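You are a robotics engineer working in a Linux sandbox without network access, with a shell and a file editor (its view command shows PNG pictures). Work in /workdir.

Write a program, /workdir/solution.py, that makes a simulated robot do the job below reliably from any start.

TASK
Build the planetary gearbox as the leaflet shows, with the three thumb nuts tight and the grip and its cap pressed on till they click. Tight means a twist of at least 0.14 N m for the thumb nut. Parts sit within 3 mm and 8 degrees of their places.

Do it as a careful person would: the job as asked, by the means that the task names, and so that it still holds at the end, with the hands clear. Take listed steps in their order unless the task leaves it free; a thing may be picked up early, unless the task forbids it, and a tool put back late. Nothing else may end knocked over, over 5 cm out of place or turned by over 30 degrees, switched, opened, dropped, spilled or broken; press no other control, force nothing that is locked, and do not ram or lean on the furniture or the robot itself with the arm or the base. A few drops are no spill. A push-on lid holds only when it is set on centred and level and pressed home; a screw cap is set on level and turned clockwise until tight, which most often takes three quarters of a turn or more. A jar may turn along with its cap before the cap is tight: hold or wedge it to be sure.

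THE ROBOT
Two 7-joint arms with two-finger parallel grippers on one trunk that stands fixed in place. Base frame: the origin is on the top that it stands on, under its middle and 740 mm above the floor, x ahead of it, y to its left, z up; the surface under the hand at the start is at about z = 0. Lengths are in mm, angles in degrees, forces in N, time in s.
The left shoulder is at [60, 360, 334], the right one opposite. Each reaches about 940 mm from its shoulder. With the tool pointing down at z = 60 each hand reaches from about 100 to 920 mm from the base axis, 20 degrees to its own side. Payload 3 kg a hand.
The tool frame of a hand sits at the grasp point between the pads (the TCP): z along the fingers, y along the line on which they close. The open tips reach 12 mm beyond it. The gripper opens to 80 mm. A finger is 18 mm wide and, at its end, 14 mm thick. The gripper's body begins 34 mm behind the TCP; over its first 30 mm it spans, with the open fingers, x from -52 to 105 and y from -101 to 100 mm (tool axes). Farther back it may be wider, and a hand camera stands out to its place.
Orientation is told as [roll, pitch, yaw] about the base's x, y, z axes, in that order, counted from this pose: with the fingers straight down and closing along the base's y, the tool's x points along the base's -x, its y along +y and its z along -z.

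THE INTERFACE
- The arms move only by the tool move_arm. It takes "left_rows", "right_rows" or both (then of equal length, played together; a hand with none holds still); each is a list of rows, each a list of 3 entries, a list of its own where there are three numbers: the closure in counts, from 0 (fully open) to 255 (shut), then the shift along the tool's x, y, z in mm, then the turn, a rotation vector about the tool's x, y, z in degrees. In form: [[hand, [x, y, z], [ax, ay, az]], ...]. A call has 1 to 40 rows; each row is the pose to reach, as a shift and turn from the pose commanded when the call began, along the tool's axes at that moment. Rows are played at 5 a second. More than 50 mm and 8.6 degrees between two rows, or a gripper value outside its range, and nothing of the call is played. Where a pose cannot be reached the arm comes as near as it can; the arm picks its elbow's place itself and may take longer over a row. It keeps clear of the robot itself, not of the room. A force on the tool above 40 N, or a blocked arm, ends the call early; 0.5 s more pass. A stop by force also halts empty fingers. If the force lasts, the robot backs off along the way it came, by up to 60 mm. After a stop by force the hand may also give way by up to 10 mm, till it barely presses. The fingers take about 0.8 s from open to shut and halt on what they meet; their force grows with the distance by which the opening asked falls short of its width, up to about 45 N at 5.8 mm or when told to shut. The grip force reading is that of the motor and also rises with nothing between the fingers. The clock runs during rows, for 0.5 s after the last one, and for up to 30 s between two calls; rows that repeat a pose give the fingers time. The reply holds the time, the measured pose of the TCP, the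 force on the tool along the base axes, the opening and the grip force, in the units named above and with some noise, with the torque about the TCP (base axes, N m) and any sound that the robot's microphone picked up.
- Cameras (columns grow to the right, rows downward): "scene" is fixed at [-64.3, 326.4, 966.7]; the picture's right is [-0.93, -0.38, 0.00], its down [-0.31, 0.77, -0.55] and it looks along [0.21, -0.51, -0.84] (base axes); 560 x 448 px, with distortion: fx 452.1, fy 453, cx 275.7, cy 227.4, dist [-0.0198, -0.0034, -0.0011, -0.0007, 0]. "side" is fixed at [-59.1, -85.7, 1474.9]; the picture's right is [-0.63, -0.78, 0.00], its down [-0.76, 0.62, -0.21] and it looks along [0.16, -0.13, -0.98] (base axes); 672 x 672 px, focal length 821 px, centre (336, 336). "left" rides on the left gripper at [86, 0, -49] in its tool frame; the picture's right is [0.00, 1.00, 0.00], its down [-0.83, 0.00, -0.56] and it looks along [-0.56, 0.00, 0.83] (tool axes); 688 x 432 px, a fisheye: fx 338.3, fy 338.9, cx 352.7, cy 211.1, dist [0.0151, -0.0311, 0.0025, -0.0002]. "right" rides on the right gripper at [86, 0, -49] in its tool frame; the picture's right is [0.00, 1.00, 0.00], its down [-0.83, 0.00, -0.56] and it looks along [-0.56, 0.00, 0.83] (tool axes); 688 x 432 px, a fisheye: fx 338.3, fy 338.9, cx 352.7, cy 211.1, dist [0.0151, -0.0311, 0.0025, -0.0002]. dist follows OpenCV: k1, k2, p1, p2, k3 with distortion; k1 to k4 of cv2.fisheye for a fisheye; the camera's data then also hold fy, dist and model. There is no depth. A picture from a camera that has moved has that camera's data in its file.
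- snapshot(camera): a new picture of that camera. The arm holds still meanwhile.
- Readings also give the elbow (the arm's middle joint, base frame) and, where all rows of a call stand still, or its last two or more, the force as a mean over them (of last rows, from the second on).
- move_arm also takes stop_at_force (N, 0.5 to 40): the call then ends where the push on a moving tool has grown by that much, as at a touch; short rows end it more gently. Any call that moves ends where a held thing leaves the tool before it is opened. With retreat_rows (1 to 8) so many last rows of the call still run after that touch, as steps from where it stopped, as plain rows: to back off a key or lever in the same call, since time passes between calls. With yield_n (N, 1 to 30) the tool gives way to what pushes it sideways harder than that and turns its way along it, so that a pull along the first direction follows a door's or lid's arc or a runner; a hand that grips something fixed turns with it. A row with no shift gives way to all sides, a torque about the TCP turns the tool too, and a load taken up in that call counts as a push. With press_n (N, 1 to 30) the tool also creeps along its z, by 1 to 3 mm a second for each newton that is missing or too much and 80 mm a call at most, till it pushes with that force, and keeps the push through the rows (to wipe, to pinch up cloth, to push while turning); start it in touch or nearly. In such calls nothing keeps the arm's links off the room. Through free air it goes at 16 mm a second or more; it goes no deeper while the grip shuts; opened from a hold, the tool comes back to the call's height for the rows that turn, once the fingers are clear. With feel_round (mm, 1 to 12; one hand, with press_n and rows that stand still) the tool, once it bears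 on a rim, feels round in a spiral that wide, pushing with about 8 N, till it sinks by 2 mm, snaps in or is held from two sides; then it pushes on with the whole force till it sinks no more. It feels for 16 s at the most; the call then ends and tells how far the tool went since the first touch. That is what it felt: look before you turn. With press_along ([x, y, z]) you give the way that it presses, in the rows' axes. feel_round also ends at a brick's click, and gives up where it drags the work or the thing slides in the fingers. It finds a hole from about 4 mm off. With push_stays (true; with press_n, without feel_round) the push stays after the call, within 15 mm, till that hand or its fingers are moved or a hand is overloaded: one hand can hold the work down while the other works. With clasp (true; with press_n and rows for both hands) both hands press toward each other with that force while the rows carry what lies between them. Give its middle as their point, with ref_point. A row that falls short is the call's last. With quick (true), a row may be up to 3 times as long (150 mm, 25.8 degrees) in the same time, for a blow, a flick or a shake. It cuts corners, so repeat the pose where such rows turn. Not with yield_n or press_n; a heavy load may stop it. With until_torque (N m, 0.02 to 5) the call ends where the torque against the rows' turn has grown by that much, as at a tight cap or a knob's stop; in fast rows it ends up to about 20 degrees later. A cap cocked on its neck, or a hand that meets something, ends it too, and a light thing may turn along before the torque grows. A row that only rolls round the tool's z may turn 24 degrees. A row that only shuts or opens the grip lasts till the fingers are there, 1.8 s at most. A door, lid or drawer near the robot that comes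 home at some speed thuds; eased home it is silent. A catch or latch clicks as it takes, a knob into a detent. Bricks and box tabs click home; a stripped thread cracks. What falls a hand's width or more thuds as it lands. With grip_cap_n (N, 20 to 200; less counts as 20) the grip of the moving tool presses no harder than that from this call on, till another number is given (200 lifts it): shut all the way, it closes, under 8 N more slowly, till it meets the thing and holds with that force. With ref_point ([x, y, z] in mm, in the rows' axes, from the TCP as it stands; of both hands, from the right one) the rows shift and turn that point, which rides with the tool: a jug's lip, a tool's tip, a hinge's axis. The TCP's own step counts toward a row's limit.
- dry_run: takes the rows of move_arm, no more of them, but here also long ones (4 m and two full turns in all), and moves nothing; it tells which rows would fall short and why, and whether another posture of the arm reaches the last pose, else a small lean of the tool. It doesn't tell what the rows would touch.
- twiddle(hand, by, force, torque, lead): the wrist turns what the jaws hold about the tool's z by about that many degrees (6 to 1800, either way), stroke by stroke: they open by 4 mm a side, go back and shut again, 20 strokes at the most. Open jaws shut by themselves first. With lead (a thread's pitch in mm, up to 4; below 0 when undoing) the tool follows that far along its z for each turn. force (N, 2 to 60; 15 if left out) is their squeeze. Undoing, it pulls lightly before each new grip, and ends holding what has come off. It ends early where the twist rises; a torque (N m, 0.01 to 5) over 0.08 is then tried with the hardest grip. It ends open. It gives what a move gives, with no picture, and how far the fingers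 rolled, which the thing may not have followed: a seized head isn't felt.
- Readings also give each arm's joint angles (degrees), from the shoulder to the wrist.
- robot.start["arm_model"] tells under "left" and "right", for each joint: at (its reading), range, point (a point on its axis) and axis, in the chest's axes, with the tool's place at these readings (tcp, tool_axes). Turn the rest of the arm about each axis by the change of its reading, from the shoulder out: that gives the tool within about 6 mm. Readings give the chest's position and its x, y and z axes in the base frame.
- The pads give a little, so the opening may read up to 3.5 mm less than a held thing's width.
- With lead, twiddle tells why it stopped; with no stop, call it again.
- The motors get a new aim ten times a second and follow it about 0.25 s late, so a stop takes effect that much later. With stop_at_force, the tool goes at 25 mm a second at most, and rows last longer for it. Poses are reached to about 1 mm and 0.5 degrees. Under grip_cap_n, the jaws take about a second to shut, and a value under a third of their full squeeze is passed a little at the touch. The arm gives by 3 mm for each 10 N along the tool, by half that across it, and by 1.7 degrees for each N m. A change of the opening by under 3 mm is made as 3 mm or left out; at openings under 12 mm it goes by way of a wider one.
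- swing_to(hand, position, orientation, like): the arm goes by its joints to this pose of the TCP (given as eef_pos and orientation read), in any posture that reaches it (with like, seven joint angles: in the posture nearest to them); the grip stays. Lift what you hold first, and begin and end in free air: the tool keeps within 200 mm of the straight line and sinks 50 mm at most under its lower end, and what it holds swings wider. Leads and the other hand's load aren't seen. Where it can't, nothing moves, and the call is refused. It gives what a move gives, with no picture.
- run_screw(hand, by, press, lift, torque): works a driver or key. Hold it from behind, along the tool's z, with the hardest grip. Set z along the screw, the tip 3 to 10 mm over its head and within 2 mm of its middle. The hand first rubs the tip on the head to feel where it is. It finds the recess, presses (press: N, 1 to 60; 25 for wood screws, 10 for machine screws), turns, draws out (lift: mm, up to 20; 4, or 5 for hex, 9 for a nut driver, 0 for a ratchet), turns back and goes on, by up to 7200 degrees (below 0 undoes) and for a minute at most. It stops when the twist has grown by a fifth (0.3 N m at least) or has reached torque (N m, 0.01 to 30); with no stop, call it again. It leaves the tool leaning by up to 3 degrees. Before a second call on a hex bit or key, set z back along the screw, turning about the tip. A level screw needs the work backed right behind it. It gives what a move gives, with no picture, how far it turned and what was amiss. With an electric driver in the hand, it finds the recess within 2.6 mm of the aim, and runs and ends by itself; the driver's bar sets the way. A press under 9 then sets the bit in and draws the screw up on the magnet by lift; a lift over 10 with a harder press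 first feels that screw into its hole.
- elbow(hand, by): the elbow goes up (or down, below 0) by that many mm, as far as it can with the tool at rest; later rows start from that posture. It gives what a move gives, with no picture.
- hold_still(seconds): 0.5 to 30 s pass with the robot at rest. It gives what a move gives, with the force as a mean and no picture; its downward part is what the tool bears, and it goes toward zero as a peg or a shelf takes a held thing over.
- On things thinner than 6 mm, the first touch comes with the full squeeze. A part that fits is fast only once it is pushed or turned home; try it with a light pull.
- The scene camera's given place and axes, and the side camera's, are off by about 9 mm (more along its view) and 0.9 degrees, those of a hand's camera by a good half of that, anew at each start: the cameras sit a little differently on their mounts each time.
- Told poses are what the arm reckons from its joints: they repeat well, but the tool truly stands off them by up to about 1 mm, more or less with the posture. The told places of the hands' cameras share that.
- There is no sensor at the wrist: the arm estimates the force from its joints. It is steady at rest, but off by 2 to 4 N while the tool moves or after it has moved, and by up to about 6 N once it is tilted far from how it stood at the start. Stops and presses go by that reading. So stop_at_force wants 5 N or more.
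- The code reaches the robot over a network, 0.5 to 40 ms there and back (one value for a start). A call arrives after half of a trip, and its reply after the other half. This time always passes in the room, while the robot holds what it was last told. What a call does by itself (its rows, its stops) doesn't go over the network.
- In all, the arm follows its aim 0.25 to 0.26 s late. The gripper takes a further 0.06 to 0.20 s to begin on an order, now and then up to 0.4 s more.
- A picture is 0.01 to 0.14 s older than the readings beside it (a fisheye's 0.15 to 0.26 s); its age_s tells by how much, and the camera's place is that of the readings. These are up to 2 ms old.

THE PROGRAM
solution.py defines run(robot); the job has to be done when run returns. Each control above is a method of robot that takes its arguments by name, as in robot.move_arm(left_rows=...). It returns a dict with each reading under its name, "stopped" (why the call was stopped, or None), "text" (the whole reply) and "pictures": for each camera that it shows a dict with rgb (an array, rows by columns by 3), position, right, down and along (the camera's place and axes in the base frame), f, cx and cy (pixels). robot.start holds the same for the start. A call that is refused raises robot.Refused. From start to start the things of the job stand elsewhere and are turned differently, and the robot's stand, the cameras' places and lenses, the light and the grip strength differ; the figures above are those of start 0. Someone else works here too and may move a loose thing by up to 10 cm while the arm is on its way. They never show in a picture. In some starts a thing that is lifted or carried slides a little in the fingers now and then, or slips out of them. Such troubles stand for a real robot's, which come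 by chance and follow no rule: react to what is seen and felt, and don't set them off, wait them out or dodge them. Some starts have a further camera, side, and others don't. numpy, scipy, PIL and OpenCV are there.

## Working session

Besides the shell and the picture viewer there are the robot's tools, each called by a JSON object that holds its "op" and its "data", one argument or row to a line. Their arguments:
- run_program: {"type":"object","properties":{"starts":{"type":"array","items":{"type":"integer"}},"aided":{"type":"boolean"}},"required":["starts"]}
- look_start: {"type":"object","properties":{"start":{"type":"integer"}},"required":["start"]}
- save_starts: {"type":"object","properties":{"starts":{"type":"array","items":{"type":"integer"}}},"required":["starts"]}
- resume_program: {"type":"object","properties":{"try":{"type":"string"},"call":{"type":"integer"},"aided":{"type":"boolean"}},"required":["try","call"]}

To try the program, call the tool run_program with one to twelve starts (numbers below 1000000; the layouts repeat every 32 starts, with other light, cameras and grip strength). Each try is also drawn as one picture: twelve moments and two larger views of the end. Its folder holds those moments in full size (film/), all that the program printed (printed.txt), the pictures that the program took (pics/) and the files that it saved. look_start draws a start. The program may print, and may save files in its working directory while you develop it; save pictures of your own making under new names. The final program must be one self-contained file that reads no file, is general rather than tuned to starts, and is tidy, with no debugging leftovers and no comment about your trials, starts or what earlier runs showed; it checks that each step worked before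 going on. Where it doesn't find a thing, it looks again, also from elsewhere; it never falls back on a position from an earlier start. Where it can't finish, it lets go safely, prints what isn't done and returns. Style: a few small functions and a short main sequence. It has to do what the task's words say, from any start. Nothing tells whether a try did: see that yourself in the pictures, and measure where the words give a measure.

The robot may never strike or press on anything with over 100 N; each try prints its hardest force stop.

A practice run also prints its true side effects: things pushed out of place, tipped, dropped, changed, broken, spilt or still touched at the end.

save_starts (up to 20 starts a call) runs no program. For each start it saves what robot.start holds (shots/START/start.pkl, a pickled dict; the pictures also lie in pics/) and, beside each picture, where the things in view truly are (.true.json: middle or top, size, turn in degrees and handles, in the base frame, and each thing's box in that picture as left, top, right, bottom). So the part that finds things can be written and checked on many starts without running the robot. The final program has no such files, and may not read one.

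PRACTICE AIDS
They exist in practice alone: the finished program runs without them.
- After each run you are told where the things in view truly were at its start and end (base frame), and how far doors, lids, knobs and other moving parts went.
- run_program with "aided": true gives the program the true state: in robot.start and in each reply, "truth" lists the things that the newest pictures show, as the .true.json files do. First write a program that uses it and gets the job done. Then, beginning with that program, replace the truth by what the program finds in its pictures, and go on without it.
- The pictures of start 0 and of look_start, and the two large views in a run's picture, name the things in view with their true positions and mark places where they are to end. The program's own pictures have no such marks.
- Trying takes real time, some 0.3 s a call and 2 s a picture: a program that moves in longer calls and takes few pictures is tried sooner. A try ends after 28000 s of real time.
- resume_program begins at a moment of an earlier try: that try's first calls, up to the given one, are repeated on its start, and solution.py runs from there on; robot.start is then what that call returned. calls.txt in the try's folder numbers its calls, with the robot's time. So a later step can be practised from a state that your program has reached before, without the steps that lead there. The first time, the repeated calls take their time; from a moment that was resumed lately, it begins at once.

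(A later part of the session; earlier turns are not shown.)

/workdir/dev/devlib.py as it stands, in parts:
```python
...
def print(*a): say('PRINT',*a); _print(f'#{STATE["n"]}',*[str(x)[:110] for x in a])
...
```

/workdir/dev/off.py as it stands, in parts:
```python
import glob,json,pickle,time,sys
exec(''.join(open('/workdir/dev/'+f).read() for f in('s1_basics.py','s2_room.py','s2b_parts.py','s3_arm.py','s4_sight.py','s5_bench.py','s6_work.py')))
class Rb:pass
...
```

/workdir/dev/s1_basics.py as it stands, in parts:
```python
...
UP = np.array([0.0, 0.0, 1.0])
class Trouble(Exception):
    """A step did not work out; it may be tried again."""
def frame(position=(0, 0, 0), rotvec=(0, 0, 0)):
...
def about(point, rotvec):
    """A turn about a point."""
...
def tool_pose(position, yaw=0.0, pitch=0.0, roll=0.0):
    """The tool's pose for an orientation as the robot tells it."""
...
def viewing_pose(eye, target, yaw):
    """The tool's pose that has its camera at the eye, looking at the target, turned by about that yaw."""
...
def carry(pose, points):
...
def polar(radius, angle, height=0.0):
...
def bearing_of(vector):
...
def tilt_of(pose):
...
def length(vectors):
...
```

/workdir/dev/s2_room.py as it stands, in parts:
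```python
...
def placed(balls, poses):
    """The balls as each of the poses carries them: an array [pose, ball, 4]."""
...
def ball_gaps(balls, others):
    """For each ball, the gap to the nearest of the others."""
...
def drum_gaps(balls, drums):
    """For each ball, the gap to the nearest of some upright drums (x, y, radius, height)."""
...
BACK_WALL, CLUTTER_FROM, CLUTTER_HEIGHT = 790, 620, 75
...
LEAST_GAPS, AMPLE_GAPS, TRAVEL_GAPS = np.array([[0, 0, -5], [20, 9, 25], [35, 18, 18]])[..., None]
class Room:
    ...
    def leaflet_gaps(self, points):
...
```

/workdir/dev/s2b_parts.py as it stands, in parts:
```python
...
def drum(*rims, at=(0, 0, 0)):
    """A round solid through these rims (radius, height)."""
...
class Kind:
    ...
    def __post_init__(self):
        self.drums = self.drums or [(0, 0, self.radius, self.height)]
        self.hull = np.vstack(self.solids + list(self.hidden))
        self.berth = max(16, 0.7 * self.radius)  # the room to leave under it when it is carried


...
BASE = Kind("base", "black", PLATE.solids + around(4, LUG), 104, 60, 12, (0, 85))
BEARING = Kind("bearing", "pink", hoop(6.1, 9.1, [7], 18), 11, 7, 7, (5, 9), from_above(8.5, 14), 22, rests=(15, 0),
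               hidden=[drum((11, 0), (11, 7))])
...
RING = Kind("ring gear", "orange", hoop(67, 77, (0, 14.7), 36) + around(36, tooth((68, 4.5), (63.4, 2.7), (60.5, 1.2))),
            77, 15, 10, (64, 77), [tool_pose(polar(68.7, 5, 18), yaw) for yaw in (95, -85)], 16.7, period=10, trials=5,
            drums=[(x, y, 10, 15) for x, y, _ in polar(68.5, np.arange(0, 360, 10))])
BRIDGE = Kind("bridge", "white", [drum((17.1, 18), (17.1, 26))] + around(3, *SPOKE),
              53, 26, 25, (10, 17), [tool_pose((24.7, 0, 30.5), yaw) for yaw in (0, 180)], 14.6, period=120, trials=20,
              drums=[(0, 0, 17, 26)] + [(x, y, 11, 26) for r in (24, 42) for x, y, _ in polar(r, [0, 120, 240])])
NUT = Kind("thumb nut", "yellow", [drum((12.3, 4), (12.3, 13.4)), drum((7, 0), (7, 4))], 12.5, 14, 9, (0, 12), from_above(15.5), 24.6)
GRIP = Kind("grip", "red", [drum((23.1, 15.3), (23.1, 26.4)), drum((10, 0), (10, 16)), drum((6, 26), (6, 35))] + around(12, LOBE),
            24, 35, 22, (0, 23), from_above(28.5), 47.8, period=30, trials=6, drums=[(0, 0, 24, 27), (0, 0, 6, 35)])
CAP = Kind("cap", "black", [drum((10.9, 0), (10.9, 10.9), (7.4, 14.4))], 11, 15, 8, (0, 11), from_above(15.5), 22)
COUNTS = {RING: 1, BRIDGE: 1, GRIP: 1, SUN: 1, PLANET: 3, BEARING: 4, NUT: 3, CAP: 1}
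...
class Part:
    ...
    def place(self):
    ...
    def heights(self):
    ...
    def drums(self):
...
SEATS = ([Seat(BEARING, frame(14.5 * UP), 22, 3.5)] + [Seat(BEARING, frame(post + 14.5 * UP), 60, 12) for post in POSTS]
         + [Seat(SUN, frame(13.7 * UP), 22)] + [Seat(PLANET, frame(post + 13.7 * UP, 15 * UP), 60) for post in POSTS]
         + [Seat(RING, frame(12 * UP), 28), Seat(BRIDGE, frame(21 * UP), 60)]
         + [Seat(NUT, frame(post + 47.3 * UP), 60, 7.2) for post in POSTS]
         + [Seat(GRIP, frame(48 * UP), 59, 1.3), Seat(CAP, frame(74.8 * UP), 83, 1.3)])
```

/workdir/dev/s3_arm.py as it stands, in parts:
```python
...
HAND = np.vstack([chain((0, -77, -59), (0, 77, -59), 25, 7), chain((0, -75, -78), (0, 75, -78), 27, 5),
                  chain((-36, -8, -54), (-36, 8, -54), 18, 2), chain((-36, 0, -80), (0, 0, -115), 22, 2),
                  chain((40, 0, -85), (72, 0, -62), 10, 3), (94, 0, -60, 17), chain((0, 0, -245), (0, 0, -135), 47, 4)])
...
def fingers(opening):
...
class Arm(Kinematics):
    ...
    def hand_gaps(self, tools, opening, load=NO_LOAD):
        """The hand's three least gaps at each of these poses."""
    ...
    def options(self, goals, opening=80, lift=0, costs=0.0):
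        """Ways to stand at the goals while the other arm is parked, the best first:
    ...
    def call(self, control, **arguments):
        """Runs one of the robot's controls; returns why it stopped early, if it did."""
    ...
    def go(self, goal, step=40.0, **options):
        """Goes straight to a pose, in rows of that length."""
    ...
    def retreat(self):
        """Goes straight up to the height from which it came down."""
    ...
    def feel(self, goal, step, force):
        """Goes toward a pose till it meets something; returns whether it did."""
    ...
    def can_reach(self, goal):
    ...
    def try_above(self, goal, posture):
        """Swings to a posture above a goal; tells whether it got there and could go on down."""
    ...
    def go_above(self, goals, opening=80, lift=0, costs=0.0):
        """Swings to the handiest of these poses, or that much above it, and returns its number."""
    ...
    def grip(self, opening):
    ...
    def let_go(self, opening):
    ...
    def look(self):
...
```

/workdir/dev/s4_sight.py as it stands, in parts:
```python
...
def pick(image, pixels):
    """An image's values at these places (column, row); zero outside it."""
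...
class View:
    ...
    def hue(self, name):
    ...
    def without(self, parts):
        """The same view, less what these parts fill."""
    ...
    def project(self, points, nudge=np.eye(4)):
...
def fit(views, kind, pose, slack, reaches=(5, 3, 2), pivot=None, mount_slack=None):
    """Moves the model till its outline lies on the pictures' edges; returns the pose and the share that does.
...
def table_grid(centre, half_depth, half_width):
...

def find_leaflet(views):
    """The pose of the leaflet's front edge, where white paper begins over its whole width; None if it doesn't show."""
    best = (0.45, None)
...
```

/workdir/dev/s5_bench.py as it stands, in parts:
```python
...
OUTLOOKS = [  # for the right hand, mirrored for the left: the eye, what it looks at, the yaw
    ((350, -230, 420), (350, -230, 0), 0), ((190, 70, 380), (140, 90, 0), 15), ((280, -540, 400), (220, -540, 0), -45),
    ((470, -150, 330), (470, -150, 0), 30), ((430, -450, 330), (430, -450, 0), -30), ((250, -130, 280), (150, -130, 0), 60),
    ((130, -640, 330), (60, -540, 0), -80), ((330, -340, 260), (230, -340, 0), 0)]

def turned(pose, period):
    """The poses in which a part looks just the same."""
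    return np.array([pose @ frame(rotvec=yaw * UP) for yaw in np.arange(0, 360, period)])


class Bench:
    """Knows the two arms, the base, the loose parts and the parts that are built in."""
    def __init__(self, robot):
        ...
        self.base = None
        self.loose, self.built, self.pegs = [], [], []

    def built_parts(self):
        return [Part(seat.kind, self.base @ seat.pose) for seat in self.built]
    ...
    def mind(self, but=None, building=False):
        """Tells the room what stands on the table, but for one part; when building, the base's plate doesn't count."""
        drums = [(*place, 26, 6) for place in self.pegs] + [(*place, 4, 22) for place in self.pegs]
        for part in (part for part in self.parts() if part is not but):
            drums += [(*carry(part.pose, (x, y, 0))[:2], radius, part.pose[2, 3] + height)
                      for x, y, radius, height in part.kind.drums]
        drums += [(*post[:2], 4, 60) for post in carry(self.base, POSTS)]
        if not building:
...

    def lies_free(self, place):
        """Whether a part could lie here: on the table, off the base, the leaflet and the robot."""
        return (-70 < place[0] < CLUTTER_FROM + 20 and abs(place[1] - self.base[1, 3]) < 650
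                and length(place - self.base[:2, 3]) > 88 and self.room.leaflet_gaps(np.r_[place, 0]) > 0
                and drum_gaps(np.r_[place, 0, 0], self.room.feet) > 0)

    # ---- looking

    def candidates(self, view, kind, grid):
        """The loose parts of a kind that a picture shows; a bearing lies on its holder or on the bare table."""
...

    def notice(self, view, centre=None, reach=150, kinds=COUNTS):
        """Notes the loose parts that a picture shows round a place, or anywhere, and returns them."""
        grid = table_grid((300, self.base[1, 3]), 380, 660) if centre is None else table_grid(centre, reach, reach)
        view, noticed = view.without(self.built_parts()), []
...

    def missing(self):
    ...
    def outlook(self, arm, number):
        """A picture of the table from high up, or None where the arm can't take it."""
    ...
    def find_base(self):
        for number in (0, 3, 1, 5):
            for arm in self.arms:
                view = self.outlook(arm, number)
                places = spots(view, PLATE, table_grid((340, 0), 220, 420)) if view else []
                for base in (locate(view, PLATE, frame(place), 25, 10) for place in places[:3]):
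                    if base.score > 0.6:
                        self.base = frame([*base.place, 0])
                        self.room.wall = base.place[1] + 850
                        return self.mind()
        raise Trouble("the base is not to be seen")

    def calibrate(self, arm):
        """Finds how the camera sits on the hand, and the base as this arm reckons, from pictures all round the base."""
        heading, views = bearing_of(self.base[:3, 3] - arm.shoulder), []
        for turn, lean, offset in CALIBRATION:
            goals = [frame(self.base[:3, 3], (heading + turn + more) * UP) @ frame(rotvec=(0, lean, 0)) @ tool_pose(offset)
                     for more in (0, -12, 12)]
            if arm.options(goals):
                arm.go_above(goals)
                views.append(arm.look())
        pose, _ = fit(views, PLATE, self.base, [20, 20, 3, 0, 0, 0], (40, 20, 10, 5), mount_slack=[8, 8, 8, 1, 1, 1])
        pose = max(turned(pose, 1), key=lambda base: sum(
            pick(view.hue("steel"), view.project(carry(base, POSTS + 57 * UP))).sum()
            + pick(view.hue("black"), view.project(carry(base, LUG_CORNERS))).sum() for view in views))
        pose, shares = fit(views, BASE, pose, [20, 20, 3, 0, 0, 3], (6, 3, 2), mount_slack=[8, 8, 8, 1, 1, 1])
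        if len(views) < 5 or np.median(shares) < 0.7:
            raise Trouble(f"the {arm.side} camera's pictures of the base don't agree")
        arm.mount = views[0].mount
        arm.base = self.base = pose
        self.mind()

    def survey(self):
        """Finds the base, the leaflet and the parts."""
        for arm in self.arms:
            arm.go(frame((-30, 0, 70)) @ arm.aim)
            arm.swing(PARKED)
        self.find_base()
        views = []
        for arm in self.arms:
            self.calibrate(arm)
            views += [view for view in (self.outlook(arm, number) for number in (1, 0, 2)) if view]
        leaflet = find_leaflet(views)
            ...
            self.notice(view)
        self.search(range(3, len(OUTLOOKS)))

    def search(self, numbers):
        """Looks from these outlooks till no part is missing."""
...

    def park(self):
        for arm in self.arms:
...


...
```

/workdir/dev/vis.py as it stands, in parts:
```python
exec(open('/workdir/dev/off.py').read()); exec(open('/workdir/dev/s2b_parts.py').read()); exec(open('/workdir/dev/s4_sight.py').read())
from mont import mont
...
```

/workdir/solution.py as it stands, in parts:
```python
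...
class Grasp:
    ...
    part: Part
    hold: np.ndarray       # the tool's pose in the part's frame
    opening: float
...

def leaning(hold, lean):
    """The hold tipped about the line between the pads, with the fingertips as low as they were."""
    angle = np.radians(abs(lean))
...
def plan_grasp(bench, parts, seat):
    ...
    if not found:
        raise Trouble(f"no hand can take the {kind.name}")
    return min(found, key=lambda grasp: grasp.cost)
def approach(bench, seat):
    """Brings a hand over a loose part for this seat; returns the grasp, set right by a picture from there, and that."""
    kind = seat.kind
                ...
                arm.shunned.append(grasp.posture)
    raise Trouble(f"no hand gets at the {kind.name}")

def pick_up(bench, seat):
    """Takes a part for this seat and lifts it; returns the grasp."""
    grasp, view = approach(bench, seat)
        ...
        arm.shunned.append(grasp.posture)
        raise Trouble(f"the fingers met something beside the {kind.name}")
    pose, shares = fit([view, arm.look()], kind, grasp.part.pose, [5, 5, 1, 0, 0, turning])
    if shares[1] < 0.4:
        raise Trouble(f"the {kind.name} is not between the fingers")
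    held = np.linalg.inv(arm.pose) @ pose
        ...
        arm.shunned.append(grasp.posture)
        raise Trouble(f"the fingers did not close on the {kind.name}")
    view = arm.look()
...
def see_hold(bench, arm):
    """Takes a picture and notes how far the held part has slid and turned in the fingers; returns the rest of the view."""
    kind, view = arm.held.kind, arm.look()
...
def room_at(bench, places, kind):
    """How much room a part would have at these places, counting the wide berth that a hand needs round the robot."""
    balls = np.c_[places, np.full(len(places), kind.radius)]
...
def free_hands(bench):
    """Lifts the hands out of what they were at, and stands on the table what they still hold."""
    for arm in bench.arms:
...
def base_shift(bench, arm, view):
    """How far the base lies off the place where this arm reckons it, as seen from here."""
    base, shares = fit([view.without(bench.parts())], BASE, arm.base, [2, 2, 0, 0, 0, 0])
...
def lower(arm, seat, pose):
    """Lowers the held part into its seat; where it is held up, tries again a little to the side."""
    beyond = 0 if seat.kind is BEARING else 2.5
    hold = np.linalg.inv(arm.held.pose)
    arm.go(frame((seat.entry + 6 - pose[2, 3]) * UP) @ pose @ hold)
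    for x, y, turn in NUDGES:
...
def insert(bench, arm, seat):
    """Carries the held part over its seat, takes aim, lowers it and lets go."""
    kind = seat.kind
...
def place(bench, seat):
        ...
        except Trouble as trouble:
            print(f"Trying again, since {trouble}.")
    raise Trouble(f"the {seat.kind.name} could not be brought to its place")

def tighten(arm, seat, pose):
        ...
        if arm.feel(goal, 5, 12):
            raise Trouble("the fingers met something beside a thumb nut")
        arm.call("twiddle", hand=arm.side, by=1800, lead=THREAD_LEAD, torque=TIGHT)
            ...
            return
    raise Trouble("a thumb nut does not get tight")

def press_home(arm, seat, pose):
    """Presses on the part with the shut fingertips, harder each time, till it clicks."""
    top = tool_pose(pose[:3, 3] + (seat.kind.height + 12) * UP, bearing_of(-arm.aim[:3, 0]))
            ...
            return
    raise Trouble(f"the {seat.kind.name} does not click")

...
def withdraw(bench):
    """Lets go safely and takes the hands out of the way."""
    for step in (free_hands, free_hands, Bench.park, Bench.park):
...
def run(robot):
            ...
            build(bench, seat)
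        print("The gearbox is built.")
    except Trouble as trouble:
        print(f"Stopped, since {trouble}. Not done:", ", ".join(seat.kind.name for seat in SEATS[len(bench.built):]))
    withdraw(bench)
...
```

```bash
cd /workdir/dev; python3 - <<'EOF'
def sub(path, old, new, count=1):
    t=open(path).read(); assert t.count(old)>=1, (path, old); open(path,'w').write(t.replace(old,new,count))
sub('s2b_parts.py','[drum((12.3, 4), (12.3, 13.4)), drum((7, 0), (7, 4))], 12.5, 14, 9,','[drum((12.3, 3.3), (12.3, 12.2)), drum((8, 0), (8, 4))], 12.5, 14, 7.8,')

sub('s4_sight.py','''def find_leaflet(views):''','''def rough_pose(views, kind, point):
    """Breeds random poses round a point for the one in which most of the model lies on its colour in all pictures."""
    random, count = np.random.default_rng(0), 3000
    corners = random.choice(np.vstack(kind.solids), 100) - kind.waist * UP
    images = [cv2.GaussianBlur(view.hue(kind.hue) + 0.4 * (1 - view.clear), (0, 0), 2) for view in views]
    places = random.uniform((-35, -35, 0), (35, 35, 75), (count, 3)) + (*point[:2], 0)
    tilts = random.normal(0, 1, (count, 3)) * random.choice([10, 100], (count, 1))
    turns = Rotation.from_rotvec(tilts, degrees=True) * Rotation.from_rotvec(random.uniform(0, 7, (count, 1)) * UP)
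    for spread in (6, 5, 4, 3, 2, 1.5, 1, 0.7, 0):
        clouds = corners @ turns.as_matrix().transpose(0, 2, 1) + places[:, None]
        scores = sum(pick(image, view.project(clouds)).mean(1) for view, image in zip(views, images))
        best = np.argsort(-scores)[:count // 6].repeat(6)
        places = places[best] + random.normal(0, spread, (count, 3))
        turns = Rotation.from_rotvec(random.normal(0, 2 * spread / kind.radius, (count, 3))) * turns[best]
    return frame(places[0], turns[0].as_rotvec(degrees=True)) @ frame(-kind.waist * UP)


def examine(views, kind, point):
    """The part near a point, in whatever way it lies; of two ways that look alike, the one that rests on the table."""
    rough, parts = rough_pose(views, kind, point), []
    for flip in (0, 180):
        pose = rough @ about(kind.waist * UP, (flip, 0, 0))
        pose, shares = fit(views, kind, pose, [10, 10, 10, 20, 20, 10], (12, 8, 5, 3, 2), pivot=pose @ frame(kind.waist * UP))
        if kind not in (BEARING, RING) or pose[2, 2] > -0.1:
            parts.append(Part(kind, pose, shares.mean(), askew=True))
    return max(parts, key=lambda part: part.score - 0.05 * min(abs(part.heights.min()), 4))


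def find_leaflet(views):''')

# ---- s5
sub('s5_bench.py','''

def turned(''','''SIGHTS = np.array([(yaw, rise) for yaw in range(0, 360, 30) for rise in (56, 80, 105)])  # for looking at one spot


def turned(''')
sub('s5_bench.py','''        self.loose, self.built, self.pegs = [], [], []
''','''        self.loose, self.built, self.pegs = [], [], []
        self.stray = None  # a part that was let go or lost and not seen since, where it was last
''')
sub('s5_bench.py','''        for part in (part for part in self.parts() if part is not but):
            drums += [(*carry(part.pose, (x, y, 0))[:2], radius, part.pose[2, 3] + height)
                      for x, y, radius, height in part.kind.drums]
''','''        drums += [drum for part in self.parts() if part is not but for drum in part.drums()]
''')
sub('s5_bench.py','''    def lies_free(self, place):
        """Whether a part could lie here: on the table, off the base, the leaflet and the robot."""
        return (-70 < place[0] < CLUTTER_FROM + 20 and abs(place[1] - self.base[1, 3]) < 650
                and length(place - self.base[:2, 3]) > 88 and self.room.leaflet_gaps(np.r_[place, 0]) > 0
                and drum_gaps(np.r_[place, 0, 0], self.room.feet) > 0)
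''','''    def on_table(self, place):
        """Whether a place is on the table, off the leaflet and the robot."""
        return (-70 < place[0] < CLUTTER_FROM + 20 and abs(place[1] - self.base[1, 3]) < 650
                and self.room.leaflet_gaps(np.r_[place, 0]) > 0 and drum_gaps(np.r_[place, 0, 0], self.room.feet) > 0)

    def lies_free(self, place):
        return self.on_table(place) and length(place - self.base[:2, 3]) > 88
''')
sub('s5_bench.py','''    def candidates(self, view, kind, grid):''','''    def whole_table(self):
        return table_grid((300, self.base[1, 3]), 380, 660)

    def plain(self, view, kind):
        """The view less the known parts of that kind's colour."""
        return view.without([part for part in self.parts() if part.kind.hue == kind.hue])

    def candidates(self, view, kind, grid):''')
sub('s5_bench.py','''table_grid((300, self.base[1, 3]), 380, 660) if centre is None''','''self.whole_table() if centre is None''')
t=open('s5_bench.py').read()
a=t.index('        self.search(range(3, len(OUTLOOKS)))'); b=t.index('    def park(self):')
t=t[:a]+'''        for arm in self.arms:
            for number in range(3, len(OUTLOOKS)):
                view = self.outlook(arm, number) if self.missing() else None
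                if view:
                    self.notice(view, kinds=self.missing())

    def close_ups(self, arms, point, distance=150, costs=0.0):
        """Yields pictures of a point from three sides, taken by the handiest of these arms."""
        yaws, rises = SIGHTS.T
        eyes = distance * polar(-np.cos(np.radians(rises)), yaws, np.sin(np.radians(rises)))
        goals, costs = [viewing_pose(point + eye, point, yaw) for eye, yaw in zip(eyes, yaws)], costs + rises / 6
        self.mind()
        arm = min(arms, key=lambda arm: min([way[0] for way in arm.options(goals, arm.opening, 0, costs)] + [np.inf]))
        for _ in range(3):
            number = arm.go_above(goals, arm.opening, 0, costs)
            yield arm.look()
            costs = costs + 20 * (length(eyes - eyes[number]) < 0.7 * distance)

    def lookouts(self, last):
        """Yields pictures of the table, first round the place where a part was last."""
        with contextlib.suppress(Trouble):
            yield from self.close_ups(self.arms, np.r_[last, 0], 280)
        yield from filter(None, (self.outlook(arm, number) for arm in self.arms for number in range(len(OUTLOOKS))))

    def hunt(self, kind, last):
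        """Looks for a part that may lie anywhere and any way up, by examining the spots of its colour."""
        tried = []
        for view in self.lookouts(last):
            points = spots(self.plain(view, kind), kind, self.whole_table())
            points = [point for point in points if self.on_table(point[:2]) and length(point - view.tool[:3, 3]) < 550]
            for point in sorted(points[:5], key=lambda point: length(point[:2] - last))[:2]:
                if all(length(point - other) > 25 for other in tried):
                    tried.append(point)
                    with contextlib.suppress(Trouble):
                        views = [self.plain(view, kind) for view in self.close_ups(self.arms, point + 25 * UP)]
                        part = examine(views, kind, point)
                        if part.score > 0.5:
                            return self.loose.append(self.settled(part))

    def settled(self, part):
        """The part as an upright one, if it stands as parts do that can be taken straight to their seats."""
        for rest in part.kind.rests:
            if tilt_of(part.pose) < 10 and abs(part.pose[2, 3] - rest) < 2.5 and self.lies_free(part.place):
                return Part(part.kind, frame([*part.place, rest], bearing_of(part.pose[:3, 0]) * UP))
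        return part

    def find(self, kind):
        """The loose parts of a kind, or only the one that is askew; looks for a stray one first."""
        if self.stray or all(part.kind is not kind for part in self.loose):
            last, self.stray = self.stray.place if self.stray else self.base[:2, 3], None
            self.hunt(kind, last)
        parts = [part for part in self.loose if part.kind is kind]
        if not parts:
            raise Trouble(f"no {kind.name} is to be seen")
        return [part for part in parts if part.askew] or parts

'''+t[b:]
open('s5_bench.py','w').write(t)
EOF
cat > s6_work.py <<'EOF'


# ---------------------------------------------------------------- picking up and putting down

LEANS = np.array([-36, -30, -24, -15, 0, 15, 30, 42, 48, 54, 60])
LEAN_COSTS = np.maximum(LEANS / 15, -LEANS / 8)
WIDE_OPEN = 80
DETOUR = 11  # the cost of putting a part down to take it anew


@dataclass(eq=False)
class Grasp:
    cost: float
    arm: Arm
    part: Part
    hold: np.ndarray       # the tool's pose in the part's frame
    width: float           # what the fingers span
    opening: float
    posture: np.ndarray    # above the part
    suits: bool            # whether the part can go straight into its seat when held like this


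def leaning(hold, lean):
    """The hold tipped about the line between the pads, with the fingertips as low as they were."""
    angle = np.radians(abs(lean))
    return frame((6 * np.cos(angle) + 9 * np.sin(angle) - 6) * UP) @ hold @ about(6 * UP, (0, lean, 0))


def landing(kind, held):
    """How best to stand a part that is held like this on the table: the cost, and the tool's pose over the origin."""
    tools = np.array([tool_pose((0, 0, 0), 0, lean) for lean in LEANS])
    parts, balls = tools @ held, placed(np.vstack([HAND, fingers(kind.width)]), tools)
    touch = -(kind.hull @ parts[:, 2, :3].T + parts[:, 2, 3]).min(0)
    drop = np.maximum((balls[..., 3] - balls[..., 2]).max(1) + 1 - touch, 0)
    costs = tilt_of(parts) / 4 + drop + LEAN_COSTS
    best = costs.argmin()
    return costs[best] - LEAN_COSTS[best], frame([*-parts[best, :2, 3], touch[best] + drop[best]]) @ tools[best]


def pinches(part):
    """Holds across a level line through a tipped part, about which the hand can turn it upright."""
    kind = part.kind
    lines = [(carry(pose, [*hold[:2, 3], kind.waist]), pose[:3, :3] @ hold[:3, 1])
             for pose in turned(part.pose, 120 if kind is BRIDGE else 10) for hold in kind.holds[:1 + (kind is BRIDGE)]]
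    least = min(abs(line[2]) for _, line in lines)
    return [np.linalg.inv(part.pose) @ tool_pose([*middle[:2], max(middle[2] + 5, 15.5)], bearing_of(line) - 90)
            for middle, line in lines if abs(line[2]) < least + 0.05]


def grasps(bench, part, arm, choices, width, opening, suits=False):
    """The handiest grasp of these choices (hold, cost), in a list; an empty one if none can be made."""
    bench.mind(but=part)
    goals, costs = [part.pose @ hold for hold, _ in choices], [cost + 0.5 * arm.is_parked for _, cost in choices]
    return [Grasp(cost, arm, part, choices[number][0], width, opening, posture, suits)
            for cost, number, posture in (arm.options(goals, opening, part.kind.lift, costs)[:1] if goals else [])]


def all_round(kind, choices):
    return [(turn @ hold, cost) for hold, cost in choices for turn in turned(np.eye(4), kind.period)]


def detours(bench, part):
    """Grasps after which the part is stood on the table again: leaning ones, for a small part even with only one finger
    reaching in, and for a tipped part those that bring it nearest to upright."""
    def leans(holds):
        holds = [(leaning(hold, lean), cost) for hold in holds for lean, cost in zip(LEANS, LEAN_COSTS)]
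        return [(hold, cost + landing(kind, np.linalg.inv(hold))[0]) for hold, cost in holds]

    kind = part.kind
    ways = [(all_round(kind, leans(kind.holds)), kind.width, kind.width + 12)]
    if part.askew:
        width = kind.width if kind in (RING, BRIDGE) else 2 * kind.radius
        ways = ways[:int(tilt_of(part.pose) < 30)] + [(leans(pinches(part)), width, width + 12)]
    if kind in (NUT, CAP):
        aside = (WIDE_OPEN - kind.width) / 2 - 4
        ways.append(([(hold @ frame((0, y, 0)), cost + 2) for hold, cost in ways[-1][0] for y in (-aside, aside)],
                     kind.width, WIDE_OPEN))
    return [grasp for way in ways for arm in bench.arms for grasp in grasps(bench, part, arm, *way)]


def plan_grasp(bench, parts, seat):
    """The best grasp of one of these parts: one that suits the seat, unless a detour is much handier."""
    kind, found, seating = seat.kind, [], [np.inf]
    for arm in bench.arms:
        bench.mind(building=True)
        goals = turned(arm.base @ seat.release, kind.period)
        choices = [(hold, 1.5 * cost + (hold - kind.holds[0])[2, 3]) for hold in kind.holds
                   for cost, _, _ in arm.options(goals @ hold, kind.width + 8, seat.lift)[:1]]
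        seating += [cost for _, cost in choices]
        found += [grasp for part in parts if not part.askew
                  for grasp in grasps(bench, part, arm, all_round(kind, choices), kind.width, kind.width + 12, True)]
    extra = DETOUR + min(seating)
    if all(grasp.cost > extra + 2 for grasp in found):
        found += [grasp for part in parts for grasp in detours(bench, part)]
    if not found:
        raise Trouble(f"no hand can take the {kind.name}")
    return min(found, key=lambda grasp: grasp.cost + (0 if grasp.suits else extra))


def approach(bench, seat):
    """Brings a hand over a loose part for this seat; returns the grasp, set right by a picture from there, and that."""
    kind = seat.kind
    for _ in range(16):
        grasp = plan_grasp(bench, bench.find(kind), seat)
        arm, planned = grasp.arm, grasp.part
        bench.mind()
        arm.grip(grasp.opening)
        if not arm.try_above(planned.pose @ grasp.hold, grasp.posture):
            continue
        view = arm.look()
        if planned.askew:
            return grasp, view
        bench.loose.remove(planned)
        for part in bench.notice(view, planned.place):
            if part.kind is kind and length(part.place - planned.place) < 6:
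                part.pose = min(turned(part.pose, kind.period), key=lambda pose: length(pose[:3, 0] - planned.pose[:3, 0]))
                grasp.part, goal = part, part.pose @ grasp.hold
                bench.mind(but=part)
                if (arm.hand_gaps(goal[None], grasp.opening) > LEAST_GAPS).all() and arm.can_reach(goal):
                    return grasp, view
                arm.shunned.append(grasp.posture)
        if kind in bench.missing():
            bench.stray = planned
    raise Trouble(f"no hand gets at the {kind.name}")


def pick_up(bench, seat):
    """Takes a part for this seat and lifts it; returns the grasp."""
    grasp, view = approach(bench, seat)
    arm, part, kind, goal = grasp.arm, grasp.part, seat.kind, grasp.part.pose @ grasp.hold
    bench.loose.remove(part)
    bench.stray = part
    turning, pivot = 5 * (kind.trials > 1 or part.askew), frame(part.pose[:3, 3])
    arm.go(frame(max(part.heights.max() + 18 - goal[2, 3], 10) * UP) @ goal)
    if arm.feel(goal, 4, 10):
        arm.shunned.append(grasp.posture)
        raise Trouble(f"the fingers met something beside the {kind.name}")
    pose, shares = fit([view, arm.look()], kind, part.pose, [5, 5, 1, 0, 0, turning], pivot=pivot)
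    if shares[1] < 0.3:
        raise Trouble(f"the {kind.name} is not between the fingers")
    held = np.linalg.inv(arm.pose) @ pose
    if grasp.opening == WIDE_OPEN:
        held[1, 3] = 0
    arm.grip(0)
    if not -4.5 < arm.opening - grasp.width < 2:
        arm.grip(grasp.opening)
        arm.shunned.append(grasp.posture)
        raise Trouble(f"the fingers did not close on the {kind.name}")
    view = arm.look()
    pose, shares = fit([view], kind, view.tool @ held, [1, 1, 0, 0, 0, turning], pivot=pivot)
    arm.held, bench.stray = Part(kind, np.linalg.inv(view.tool) @ pose, shares[0]), None
    arm.retreat()
    return grasp


def see_hold(bench, arm):
    """Takes a picture and notes how far the held part has slid and turned in the fingers; returns the rest of the view."""
    kind, view = arm.held.kind, arm.look()
    plain = bench.plain(view, kind)
    pose, _ = fit([plain], kind, view.tool @ arm.held.pose, [0, 0, 5, 0, 0, 0], (20, 10, 4))
    pose, shares = fit([plain], kind, pose, [0, 0, 5, 0, 0, 3 * (kind.trials > 1)], (3, 2))
    if shares[0] < 0.5 * arm.held.score:
        raise Trouble(f"the {kind.name} has tipped in the fingers")
    arm.held.pose = np.linalg.inv(view.tool) @ pose
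    return view.without([Part(kind, pose)])


def room_at(bench, places, kind):
    """How much room a part would have at these places, counting the wide berth that a hand needs round the robot."""
    balls = np.c_[places, np.full(len(places), kind.radius)]
    robot = np.array([(0, 0, 0, 130)] + [(*arm.shoulder[:2], 0, 210) for arm in bench.arms])
    return np.minimum.reduce([drum_gaps(balls, bench.room.drums * [1, 1, 1, 9]), ball_gaps(balls, robot),
                              bench.room.leaflet_gaps(places) - kind.radius - 40, 630 - abs(places[:, 1] - bench.base[1, 3])])


def put_down(bench, arm):
    """Stands the held part, as upright as may be, on a free patch of the table that is easy to get at."""
    kind, (_, tool) = arm.held.kind, landing(arm.held.kind, arm.held.pose)
    for _ in range(4):
        bench.mind()
        places = table_grid((330, 0), 200, 500)[::12, ::12].reshape(-1, 3)
        costs = length(places - arm.pose[:3, 3]) / 150 - np.minimum(room_at(bench, places, kind), 70) / 8
        spots, costs = zip(*[(spot, costs[k]) for k in np.argsort(costs)[:15] for spot in turned(frame(places[k]), 30)])
        spot = spots[arm.go_above(np.array(spots) @ tool, arm.opening + 12, kind.lift, costs)]
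        bench.notice(arm.look().without([Part(kind, arm.pose @ arm.held.pose)]), spot[:2, 3], 100, set(COUNTS) - {kind})
        if room_at(bench, spot[None, :3, 3], kind) > 10:
            break
    if not arm.feel(frame(6 * UP) @ spot @ tool, 3, 10):
        arm.feel(frame(-UP) @ spot @ tool, 1, 6)
    bench.stray = Part(kind, spot)
    arm.let_go(arm.opening + 12)


def free_hands(bench):
    """Lifts the hands out of what they were at, and stands on the table what they still hold."""
    for arm in bench.arms:
        if arm.has_lost:
            bench.stray, arm.held = Part(arm.held.kind, arm.pose @ arm.held.pose), None
        arm.retreat()
        if arm.held:
            put_down(bench, arm)


# ---------------------------------------------------------------- building in

NUDGES = [(0, 0, 0)] + [(*polar(1.5, angle)[:2], (-1) ** k) for k, angle in enumerate((0, 180, 60, 240, 120, 300))]
ATTEMPTS = 16
THREAD_LEAD, TIGHT = 1.25, 0.22
PUSHES = [(1, 30), (1, 40), (3, 40), (5, 40)]  # the length of the rows, and the force at which they end


def base_shift(bench, arm, view):
    """How far the base lies off the place where this arm reckons it, as seen from here."""
    base, shares = fit([view.without(bench.parts())], BASE, arm.base, [2, 2, 0, 0, 0, 0])
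    shift = base[:3, 3] - arm.base[:3, 3]
    return frame(shift * (shares[0] > 0.55 and length(shift) < 2))


def lower(arm, seat, pose):
    """Lowers the held part into its seat; where it is held up, tries again a little to the side.

    A bearing need only get on to its pin: it slides down that by itself.
    """
    kind, hold = seat.kind, np.linalg.inv(arm.held.pose)
    beyond, leeway = (0, max(seat.entry - 4 - pose[2, 3], 2.5)) if kind is BEARING else (2.5, 2.5)
    arm.go(frame((seat.entry + 6 - pose[2, 3]) * UP) @ pose @ hold)
    for x, y, turn in NUDGES:
        goal = pose @ frame((x, y, 0), np.degrees(1.5 * turn / kind.radius) * (kind.trials > 1) * UP) @ hold
        if x or y:
            arm.feel(frame(3 * UP) @ arm.aim, 3, 30)
            arm.feel(frame((arm.aim[2, 3] - goal[2, 3]) * UP) @ goal, 3, 30)
        if arm.aim[2, 3] < goal[2, 3] + 4 or not arm.feel(frame(3 * UP) @ goal, 3, 12):
            arm.feel(frame(-beyond * UP) @ goal, 1, 8)
        if arm.pose[2, 3] < goal[2, 3] + leeway:
            return
    raise Trouble(f"the {kind.name} does not go into its place")


def insert(bench, arm, seat):
    """Carries the held part over its seat, takes aim, lowers it and lets go."""
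    kind = seat.kind
    if kind in (RING, BRIDGE):
        see_hold(bench, arm)
    bench.mind(building=True)
    poses = turned(arm.base @ seat.release, kind.period)
    pose = poses[arm.go_above(poses @ np.linalg.inv(arm.held.pose), kind.width + 8, seat.lift)]
    lower(arm, seat, base_shift(bench, arm, see_hold(bench, arm)) @ pose)
    bench.stray = Part(kind, pose)
    arm.let_go(kind.width + 8)


def look_at_seat(bench, arm, seat, rise):
    """Looks at a seat from up to three sides; returns its pose if the part sits in it, or that much above, else None."""
    kind, pose = seat.kind, arm.base @ seat.pose
    costs = np.maximum(-polar(1, SIGHTS[:, 0]) @ seat.pose[:3, 3], 0) / 10 * (kind is NUT)  # no sun gear behind a nut
    expected = frame(rise * UP) @ pose
    for view in bench.close_ups([arm], carry(expected, kind.waist * UP), costs=costs):
        seen, shares = fit([bench.plain(view, kind)], kind, expected, [0.5, 0.5, 5, 0, 0, 5 * (kind.trials > 1)], (8, 4, 2))
        if shares[0] > 0.45 and length(seen[:3, 3] - expected[:3, 3]) < (2 if kind is RING else 3.5):
            return base_shift(bench, arm, view.without([Part(kind, seen)])) @ pose
    return None


def tighten(bench, arm, seat, pose):
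    """Spins a nut down its post and twists it tight; takes it off again if it binds before it is down."""
    def twiddle(height, by):
        if arm.feel(tool_pose(pose[:3, 3] + height * UP, bearing_of(-arm.aim[:3, 0])), 5, 12):
            raise Trouble("the fingers met something beside a thumb nut")
        stopped = arm.call("twiddle", hand=arm.side, by=by, lead=np.sign(by) * THREAD_LEAD, torque=TIGHT)
        arm.aim, arm.closure = arm.pose, int(255 * (1 - arm.opening / 80))
        return "torque" in (stopped or "")

    arm.grip(NUT.width + 8)
    if not any(twiddle(height, 1800) for height in (seat.short + 15.5, 19, 17, 17, 17)):
        raise Trouble("a thumb nut does not get tight")
    arm.retreat()


def press_home(arm, seat, pose):
    """Presses on the part with the shut fingertips, harder each time, till it clicks."""
    top = tool_pose(pose[:3, 3] + (seat.kind.height + 12) * UP, bearing_of(-arm.aim[:3, 0]))
    arm.grip(0)
    for step, force in PUSHES:
        arm.go(frame(6 * UP) @ top)
        arm.feel(frame(-18 * UP) @ top, step, force)
        if "snap" in arm.sounds:
            return arm.retreat()
    raise Trouble(f"the {seat.kind.name} does not click")


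def finish(bench, arm, seat):
    """Tells whether the part is in its seat, after making it fast there if it is one that needs that."""
    pose = look_at_seat(bench, arm, seat, seat.short * (seat.kind is not BEARING))
    if pose is not None and seat.kind is NUT:
        tighten(bench, arm, seat, pose)
        pose = look_at_seat(bench, arm, seat, 0)
    elif pose is not None and seat.kind in (GRIP, CAP):
        press_home(arm, seat, pose)
    return pose is not None


def build(bench, seat):
    """Brings a part into this seat."""
    for arm in bench.arms:
        arm.shunned, arm.sounds = [], ""
    for _ in range(ATTEMPTS):
        try:
            free_hands(bench)
            if bench.stray and length(bench.stray.place - (bench.base @ seat.pose)[:2, 3]) < 25 and finish(bench, arm, seat):
                bench.built, bench.stray = bench.built + [seat], None
                return
            grasp = pick_up(bench, seat)
            arm = grasp.arm
            if grasp.suits:
                insert(bench, arm, seat)
        except Trouble as trouble:
            print(f"Trying again, since {trouble}.")
    raise Trouble(f"the {seat.kind.name} could not be brought to its place")


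def withdraw(bench):
    """Lets go safely and takes the hands out of the way."""
    for step in (free_hands, free_hands, Bench.park, Bench.park):
        with contextlib.suppress(Trouble):
            step(bench)


def run(robot):
    bench = Bench(robot)
    try:
        bench.survey()
        for seat in SEATS:
            build(bench, seat)
        print("The gearbox is built.")
    except Trouble as trouble:
        print(f"Stopped, since {trouble}. Not done:", ", ".join(seat.kind.name for seat in SEATS[len(bench.built):]))
    withdraw(bench)
EOF
python3 - <<'EOF'
def sub(path, old, new, count=1):
    t=open(path).read(); assert t.count(old)>=1, (path, old); open(path,'w').write(t.replace(old,new,count))
sub('/workdir/dev/s2b_parts.py','''        self.berth = max(16, 0.7 * self.radius)  # the room to leave under it when it is carried
''','''        self.berth = max(16, 0.7 * self.radius)  # the room to leave between it and the posts when it is carried
        self.lift = 54 + self.berth
''')
EOF
grep -n "twiddle" -A1 ../runs/018_start101/out.txt | cut -c1-420 | head -20
```

```text
(no output)
```

```bash
cd /workdir/runs; grep -n -A1 "twidd" 018_start101/out.txt | cut -c1-520 | head -14;  grep -n "tighten" 018_start101/out.txt | cut -c1-120 | head -24
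```

```text
455:#488 r twidd tighten by=1800 lead=1.25 torque=0.22 t565.5 [382.0, 100.4, 66.4] [-0.5, 0.2, -80.8] F [-0.3, -0.1, 0.5] Mz 0.04 w 38.3 {'fingers rolled': 1040.0, 'strokes': 7}
456-      TEXT ['fingers rolled: 1040.0', 'strokes: 7']
--
458:#490 r twidd tighten by=1800 lead=1.25 torque=0.22 t629.0 [381.9, 100.2, 63.2] [-0.4, -0.2, -81.3] F [-1.4, -0.7, 1.3] Mz 0.01 w 38.3 {'fingers rolled': 900.0, 'strokes': 6}
459-      TEXT ['fingers rolled: 900.0', 'strokes: 6']
--
461:#492 r twidd tighten by=1800 lead=1.25 torque=0.22 t664.5 [382.1, 100.2, 63.4] [0.1, -0.1, 113.3] F [-1.3, -1.1, 1.1] Mz 0.09 w 38.0 {'stopped': 'the twist at the wrist rose to the torque asked for', 'fingers rolled': 209.0, 'strokes': 4}
462-      TEXT ['fingers rolled: 209.0', 'strokes: 4', 'stopped: the twist at the wrist rose to the torque asked for']
--
493:#523 r twidd tighten by=1800 lead=1.25 torque=0.22 t756.0 [318.9, 136.8, 65.7] [0.1, -0.1, -70.9] F [-0.9, -0.9, 1.9] Mz 0.13 w 38.4 {'fingers rolled': 1030.0, 'strokes': 7}
494-      TEXT ['fingers rolled: 1030.0', 'strokes: 7']
--
496:#525 r twidd tighten by=1800 lead=1.25 torque=0.22 t820.0 [318.7, 136.8, 63.2] [0.4, 0.0, -71.3] F [-0.4, -1.4, 1.4] Mz 0.12 w 38.4 {'fingers rolled': 900.0, 'strokes': 6}
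497-      TEXT ['fingers rolled: 900.0', 'strokes: 6']
454:#487 r move_ tighten stop_at_force=12 t500.3 [381.9, 100.3, 69.9] [0.1, -0.1, 59.8] F [-0.4, -1.3, 1.0] Mz 0.06 w 32
455:#488 r twidd tighten by=1800 lead=1.25 torque=0.22 t565.5 [382.0, 100.4, 66.4] [-0.5, 0.2, -80.8] F [-0.3, -0.1, 0.5
457:#489 r move_ tighten stop_at_force=12 t566.2 [381.9, 100.3, 66.4] [0.0, 0.1, -80.9] F [-0.4, -0.5, 0.7] Mz 0.05 w 38
458:#490 r twidd tighten by=1800 lead=1.25 torque=0.22 t629.0 [381.9, 100.2, 63.2] [-0.4, -0.2, -81.3] F [-1.4, -0.7, 1.
460:#491 r move_ tighten stop_at_force=12 t629.7 [381.8, 99.8, 64.4] [0.0, -0.3, -81.3] F [-0.4, -0.8, 1.0] Mz 0.0 w 38.
461:#492 r twidd tighten by=1800 lead=1.25 torque=0.22 t664.5 [382.1, 100.2, 63.4] [0.1, -0.1, 113.3] F [-1.3, -1.1, 1.1
492:#522 r move_ tighten stop_at_force=12 t691.6 [319.0, 136.8, 70.2] [0.1, 0.2, 60.2] F [-1.4, -0.1, 1.6] Mz 0.03 w 32.
493:#523 r twidd tighten by=1800 lead=1.25 torque=0.22 t756.0 [318.9, 136.8, 65.7] [0.1, -0.1, -70.9] F [-0.9, -0.9, 1.9
495:#524 r move_ tighten stop_at_force=12 t756.7 [318.8, 136.7, 66.8] [0.1, -0.1, -70.9] F [-0.3, -1.2, 1.1] Mz 0.12 w 3
496:#525 r twidd tighten by=1800 lead=1.25 torque=0.22 t820.0 [318.7, 136.8, 63.2] [0.4, 0.0, -71.3] F [-0.4, -1.4, 1.4]
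498:#526 r move_ tighten stop_at_force=12 t820.7 [319.0, 136.3, 64.6] [-0.1, 0.2, -71.3] F [-0.6, -1.0, 1.3] Mz 0.04 w 3
499:#527 r twidd tighten by=1800 lead=1.25 torque=0.22 t856.2 [318.9, 136.4, 63.0] [0.0, 0.1, 105.4] F [-0.6, 0.1, 1.4] 
538:#565 l move_ tighten stop_at_force=12 t901.8 [319.1, 62.9, 70.3] [-0.1, 0.0, -60.0] F [-2.1, 0.9, 2.6] Mz -0.02 w 32
539:#566 l twidd tighten by=1800 lead=1.25 torque=0.22 t966.7 [319.0, 63.3, 67.7] [-0.5, -0.2, 79.2] F [-0.6, -0.1, 0.3]
541:#567 l move_ tighten stop_at_force=12 t967.4 [318.8, 63.2, 65.6] [0.0, 0.0, 79.2] F [-2.2, -0.4, 0.5] Mz 0.01 w 38.4
542:#568 l twidd tighten by=1800 lead=1.25 torque=0.22 t1030.2 [319.0, 63.8, 62.5] [-0.5, 0.0, 78.4] F [-0.6, 0.9, 1.4] 
544:#569 l move_ tighten stop_at_force=12 t1030.9 [319.2, 63.6, 63.5] [-0.1, 0.1, 78.3] F [-1.0, 0.7, 1.1] Mz -0.04 w 38
545:#570 l twidd tighten by=1800 lead=1.25 torque=0.22 t1055.7 [319.4, 63.1, 63.1] [0.0, -0.2, 162.3] F [0.1, -1.1, 0.2]
```

```bash
cd /workdir/runs; for s in 96 101 103 115 119 127; do echo "$s: $(grep "fit look_at_seat" 018_start$s/out.txt | sed -E 's/.*look_at_seat ([a-z]+).*moved \[([^]]*)\].*share \[(.*)\]/\1(\2)\3/' | tr -s ' ' | tr '\n' ' ')"; done; echo; for s in 101 103 115 119 127; do echo "$s: $(grep -E "fit (pick_up|see_hold)" 018_start$s/out.txt | sed -E 's/.*fit (.)[a-z_]+ ([a-z]+).*share \[(.*)\]/\1 \2 \3/' | awk '$1=="p"&&NF==3{printf "%s:%s>", $2,$3} $1=="s"{n++; if(n%2==0) printf "%s ", $3}')"; done
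```

```text
96: bearing( 0.19 -0.03 -0.18)0.97 bearing(-0.08 -0.11 -0.66)0.84 
101: bearing( 0.01 -0.24 -0.85)0.98 bearing(-0.13 -0.33 -0.79)0.85 bearing( 0.1 -0.03 -0.65)0.82 bearing(-0.09 -0.22 -0.68)0.83 sun(-0.51 0.15 1.02)0.85 planet(-0.57 -0.08 1.83)0.78 planet(-0.42 1.33 1.35)0.87 planet( 0.16 -1.2 1.09)0.93 ring(-0.09 -0.93 -0.01)0.78 bridge( 0.28 -0.26 -0.27)0.84 thumb( 0.57 0.93 -0.21)0.85 thumb( 0.25 0.48 -0.11)0.83 thumb(-0.01 -0.81 0.21)0.85 grip( 0.5 0.13 -0.12)0.98 cap( 1.65 -1.42 -1.09)0.85 
103: bearing(-0.08 -0.22 -1.13)0.97 bearing( 0.14 -0.18 -0.44)0.86 bearing( 0.1 -0.31 -0.69)0.84 bearing(-0.04 -0.1 -1.1 )0.84 sun(-0.45 -0.03 0.9 )0.92 planet(-0.93 -0.21 1.28)0.77 planet(-1.06 0.63 1.33)0.9 planet(-0.34 0.54 0.1 )0.8 ring( 2.59 -0.64 0.8 )0.82 bridge(-0.09 0.15 -0.34)0.82 thumb(-0.38 -0.18 -2.9 )0.32 thumb( 0.54 0.64 -9.28)0.6 thumb(-0.5 0.02 -7.16)0.42 thumb(-0.15 -0.47 -2.88)0.33 thumb( 0.18 -0.57 -0.74)0.23 thumb(-0.49 -0.39 -9.4 )0.44 thumb(-0.06 -0.59 -2.22)0.3 thumb( 0.45 0.06 -5.77)0.32 thumb( 0.42 0.04 -4.92)0.27 thumb(-0.04 -0.51 -3.84)0.29 thumb( 0.39 -0.45 -2.95)0.24 thumb(-0.42 -0.61 -9.65)0.46 
115: bearing(-0.07 -0.52 -1.02)0.99 bearing(0. 0. 0.)0. bearing(0. 0. 0.)0. bearing(0. 0. 0.)0. bearing( 0.01 -0.12 -0.75)0.82 bearing(-0.04 -0.61 -0.59)0.82 bearing( 0.01 -0.4 -0.18)0.8 sun(-0.34 -0.45 0.87)0.91 planet(-0.36 0.06 0.89)0.81 planet(-1.31 0.1 1.38)0.9 planet( 0.05 -0.44 0.95)0.78 ring(-0.04 -0.62 -0.17)0.76 bridge(-0.18 0.09 -0.21)0.8 thumb( 0.79 0.38 -0.06)0.9 thumb(-2.04 -0.95 0.06)0.82 thumb( 0.57 -0.59 0.32)0.84 grip(-0.27 0.36 -0.08)0.99 cap( 1.08 1.62 -1.01)0.8 
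119: bearing( 0.31 -0.35 -1.14)0.99 bearing( 0.03 -0.92 -1.2 )0.83 bearing( 0.28 -0.59 -0.82)0.83 bearing(-0.2 -1.03 -1.26)0.83 sun(-0.76 0.33 1.66)0.87 planet(-1.26 -0.15 2.63)0.75 planet(-0.71 0.88 2.01)0.86 planet( 0.25 -0.53 1.53)0.8 ring(-0.49 0.12 -0.08)0.73 bridge( 0.31 -0.57 0.44)0.82 thumb( 0.77 -1.5 -0.25)0.9 thumb(0.3 0.39 0.4 )0.87 thumb(-0.09 -0.24 0.94)0.86 grip(0.28 0.13 0.97)0.98 cap( 1.13 -2.02 -1.31)0.72 
127: bearing(-0.05 -0.64 -0.91)0.98 bearing(-0.21 -0.49 -0.6 )0.86 bearing(-0.24 -0.48 -0.62)0.83 bearing(-0.18 -0.34 -0.25)0.84 sun(-0.25 0.24 1.33)0.9 planet(-0.3 0.03 1.6 )0.79 planet(-0.74 1.13 1.62)0.9 planet(-0.43 -1.31 1.57)0.92 ring(-0.46 -0.87 -0.19)0.74 

101: bearing:1.>1. bearing:1.>1. bearing:1.>1. bearing:1.>1. sun:0.94>1. sun:0.79>0.87 planet:0.99>1. planet:0.99>1. planet:1.>0.85 planet:0.99>1. ring:0.79>0.84 bridge:0.74>0.9 thumb:0.66>0.67 thumb:0.61>0.35 thumb:0.81>0.62 grip:0.54>0.52 cap:0.79>1. 
103: bearing:1.>1. bearing:0.99>0.99 bearing:1.>1. bearing:1.>1. sun:0.8>0.86 planet:0.86>0.99 planet:0.98>0.97 planet:0.96>0.95 ring:0.71>0.03 bridge:0.93>0.94 thumb:0.83>thumb:0.79>thumb:0.83>0.69 thumb:0.89>0.76 0.89 thumb:1.>0.72 0.77 thumb:1.>0.79 0.8 thumb:0.95>1. thumb:0.97>0.77 0.79 0.77 
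115: bearing:0.99>0.99 bearing:0.99>0.99 0.18 bearing:1.>0.99 bearing:1.>1. bearing:0.99>0.99 sun:0.97>0.98 planet:0.98>1. planet:0.99>0.99 planet:0.95>1. ring:0.76>0.84 bridge:0.57>0.59 thumb:0.59>0.58 thumb:0.93>0.84 thumb:0.69>0.64 thumb:1.>1. thumb:0.71>0.85 grip:0.71>0.65 cap:0.88>1. 
119: bearing:1.>1. bearing:1.>1. bearing:1.>1. bearing:0.08>0.94 sun:0.93>0.97 planet:1.>1. planet:0.99>0.99 planet:0.99>0.92 ring:0.82>0.89 bridge:0.99>0.98 thumb:0.76>0.58 thumb:0.8>0.61 thumb:0.83>0.65 grip:0.83>0.83 cap:0.99>1. 
127: bearing:1.>1. bearing:0.75>1. bearing:1.>1. bearing:1.>1. sun:0.61>0.86 planet:0.96>0.99 planet:0.96>0.99 planet:0.97>0.99 planet:0.99>1. ring:0.83>0.91 bridge:0.89>0.26 0.34 0.38 0.45 0.46 0.42 0.43 0.41 0.42 0.42 0.39 0.39 
```

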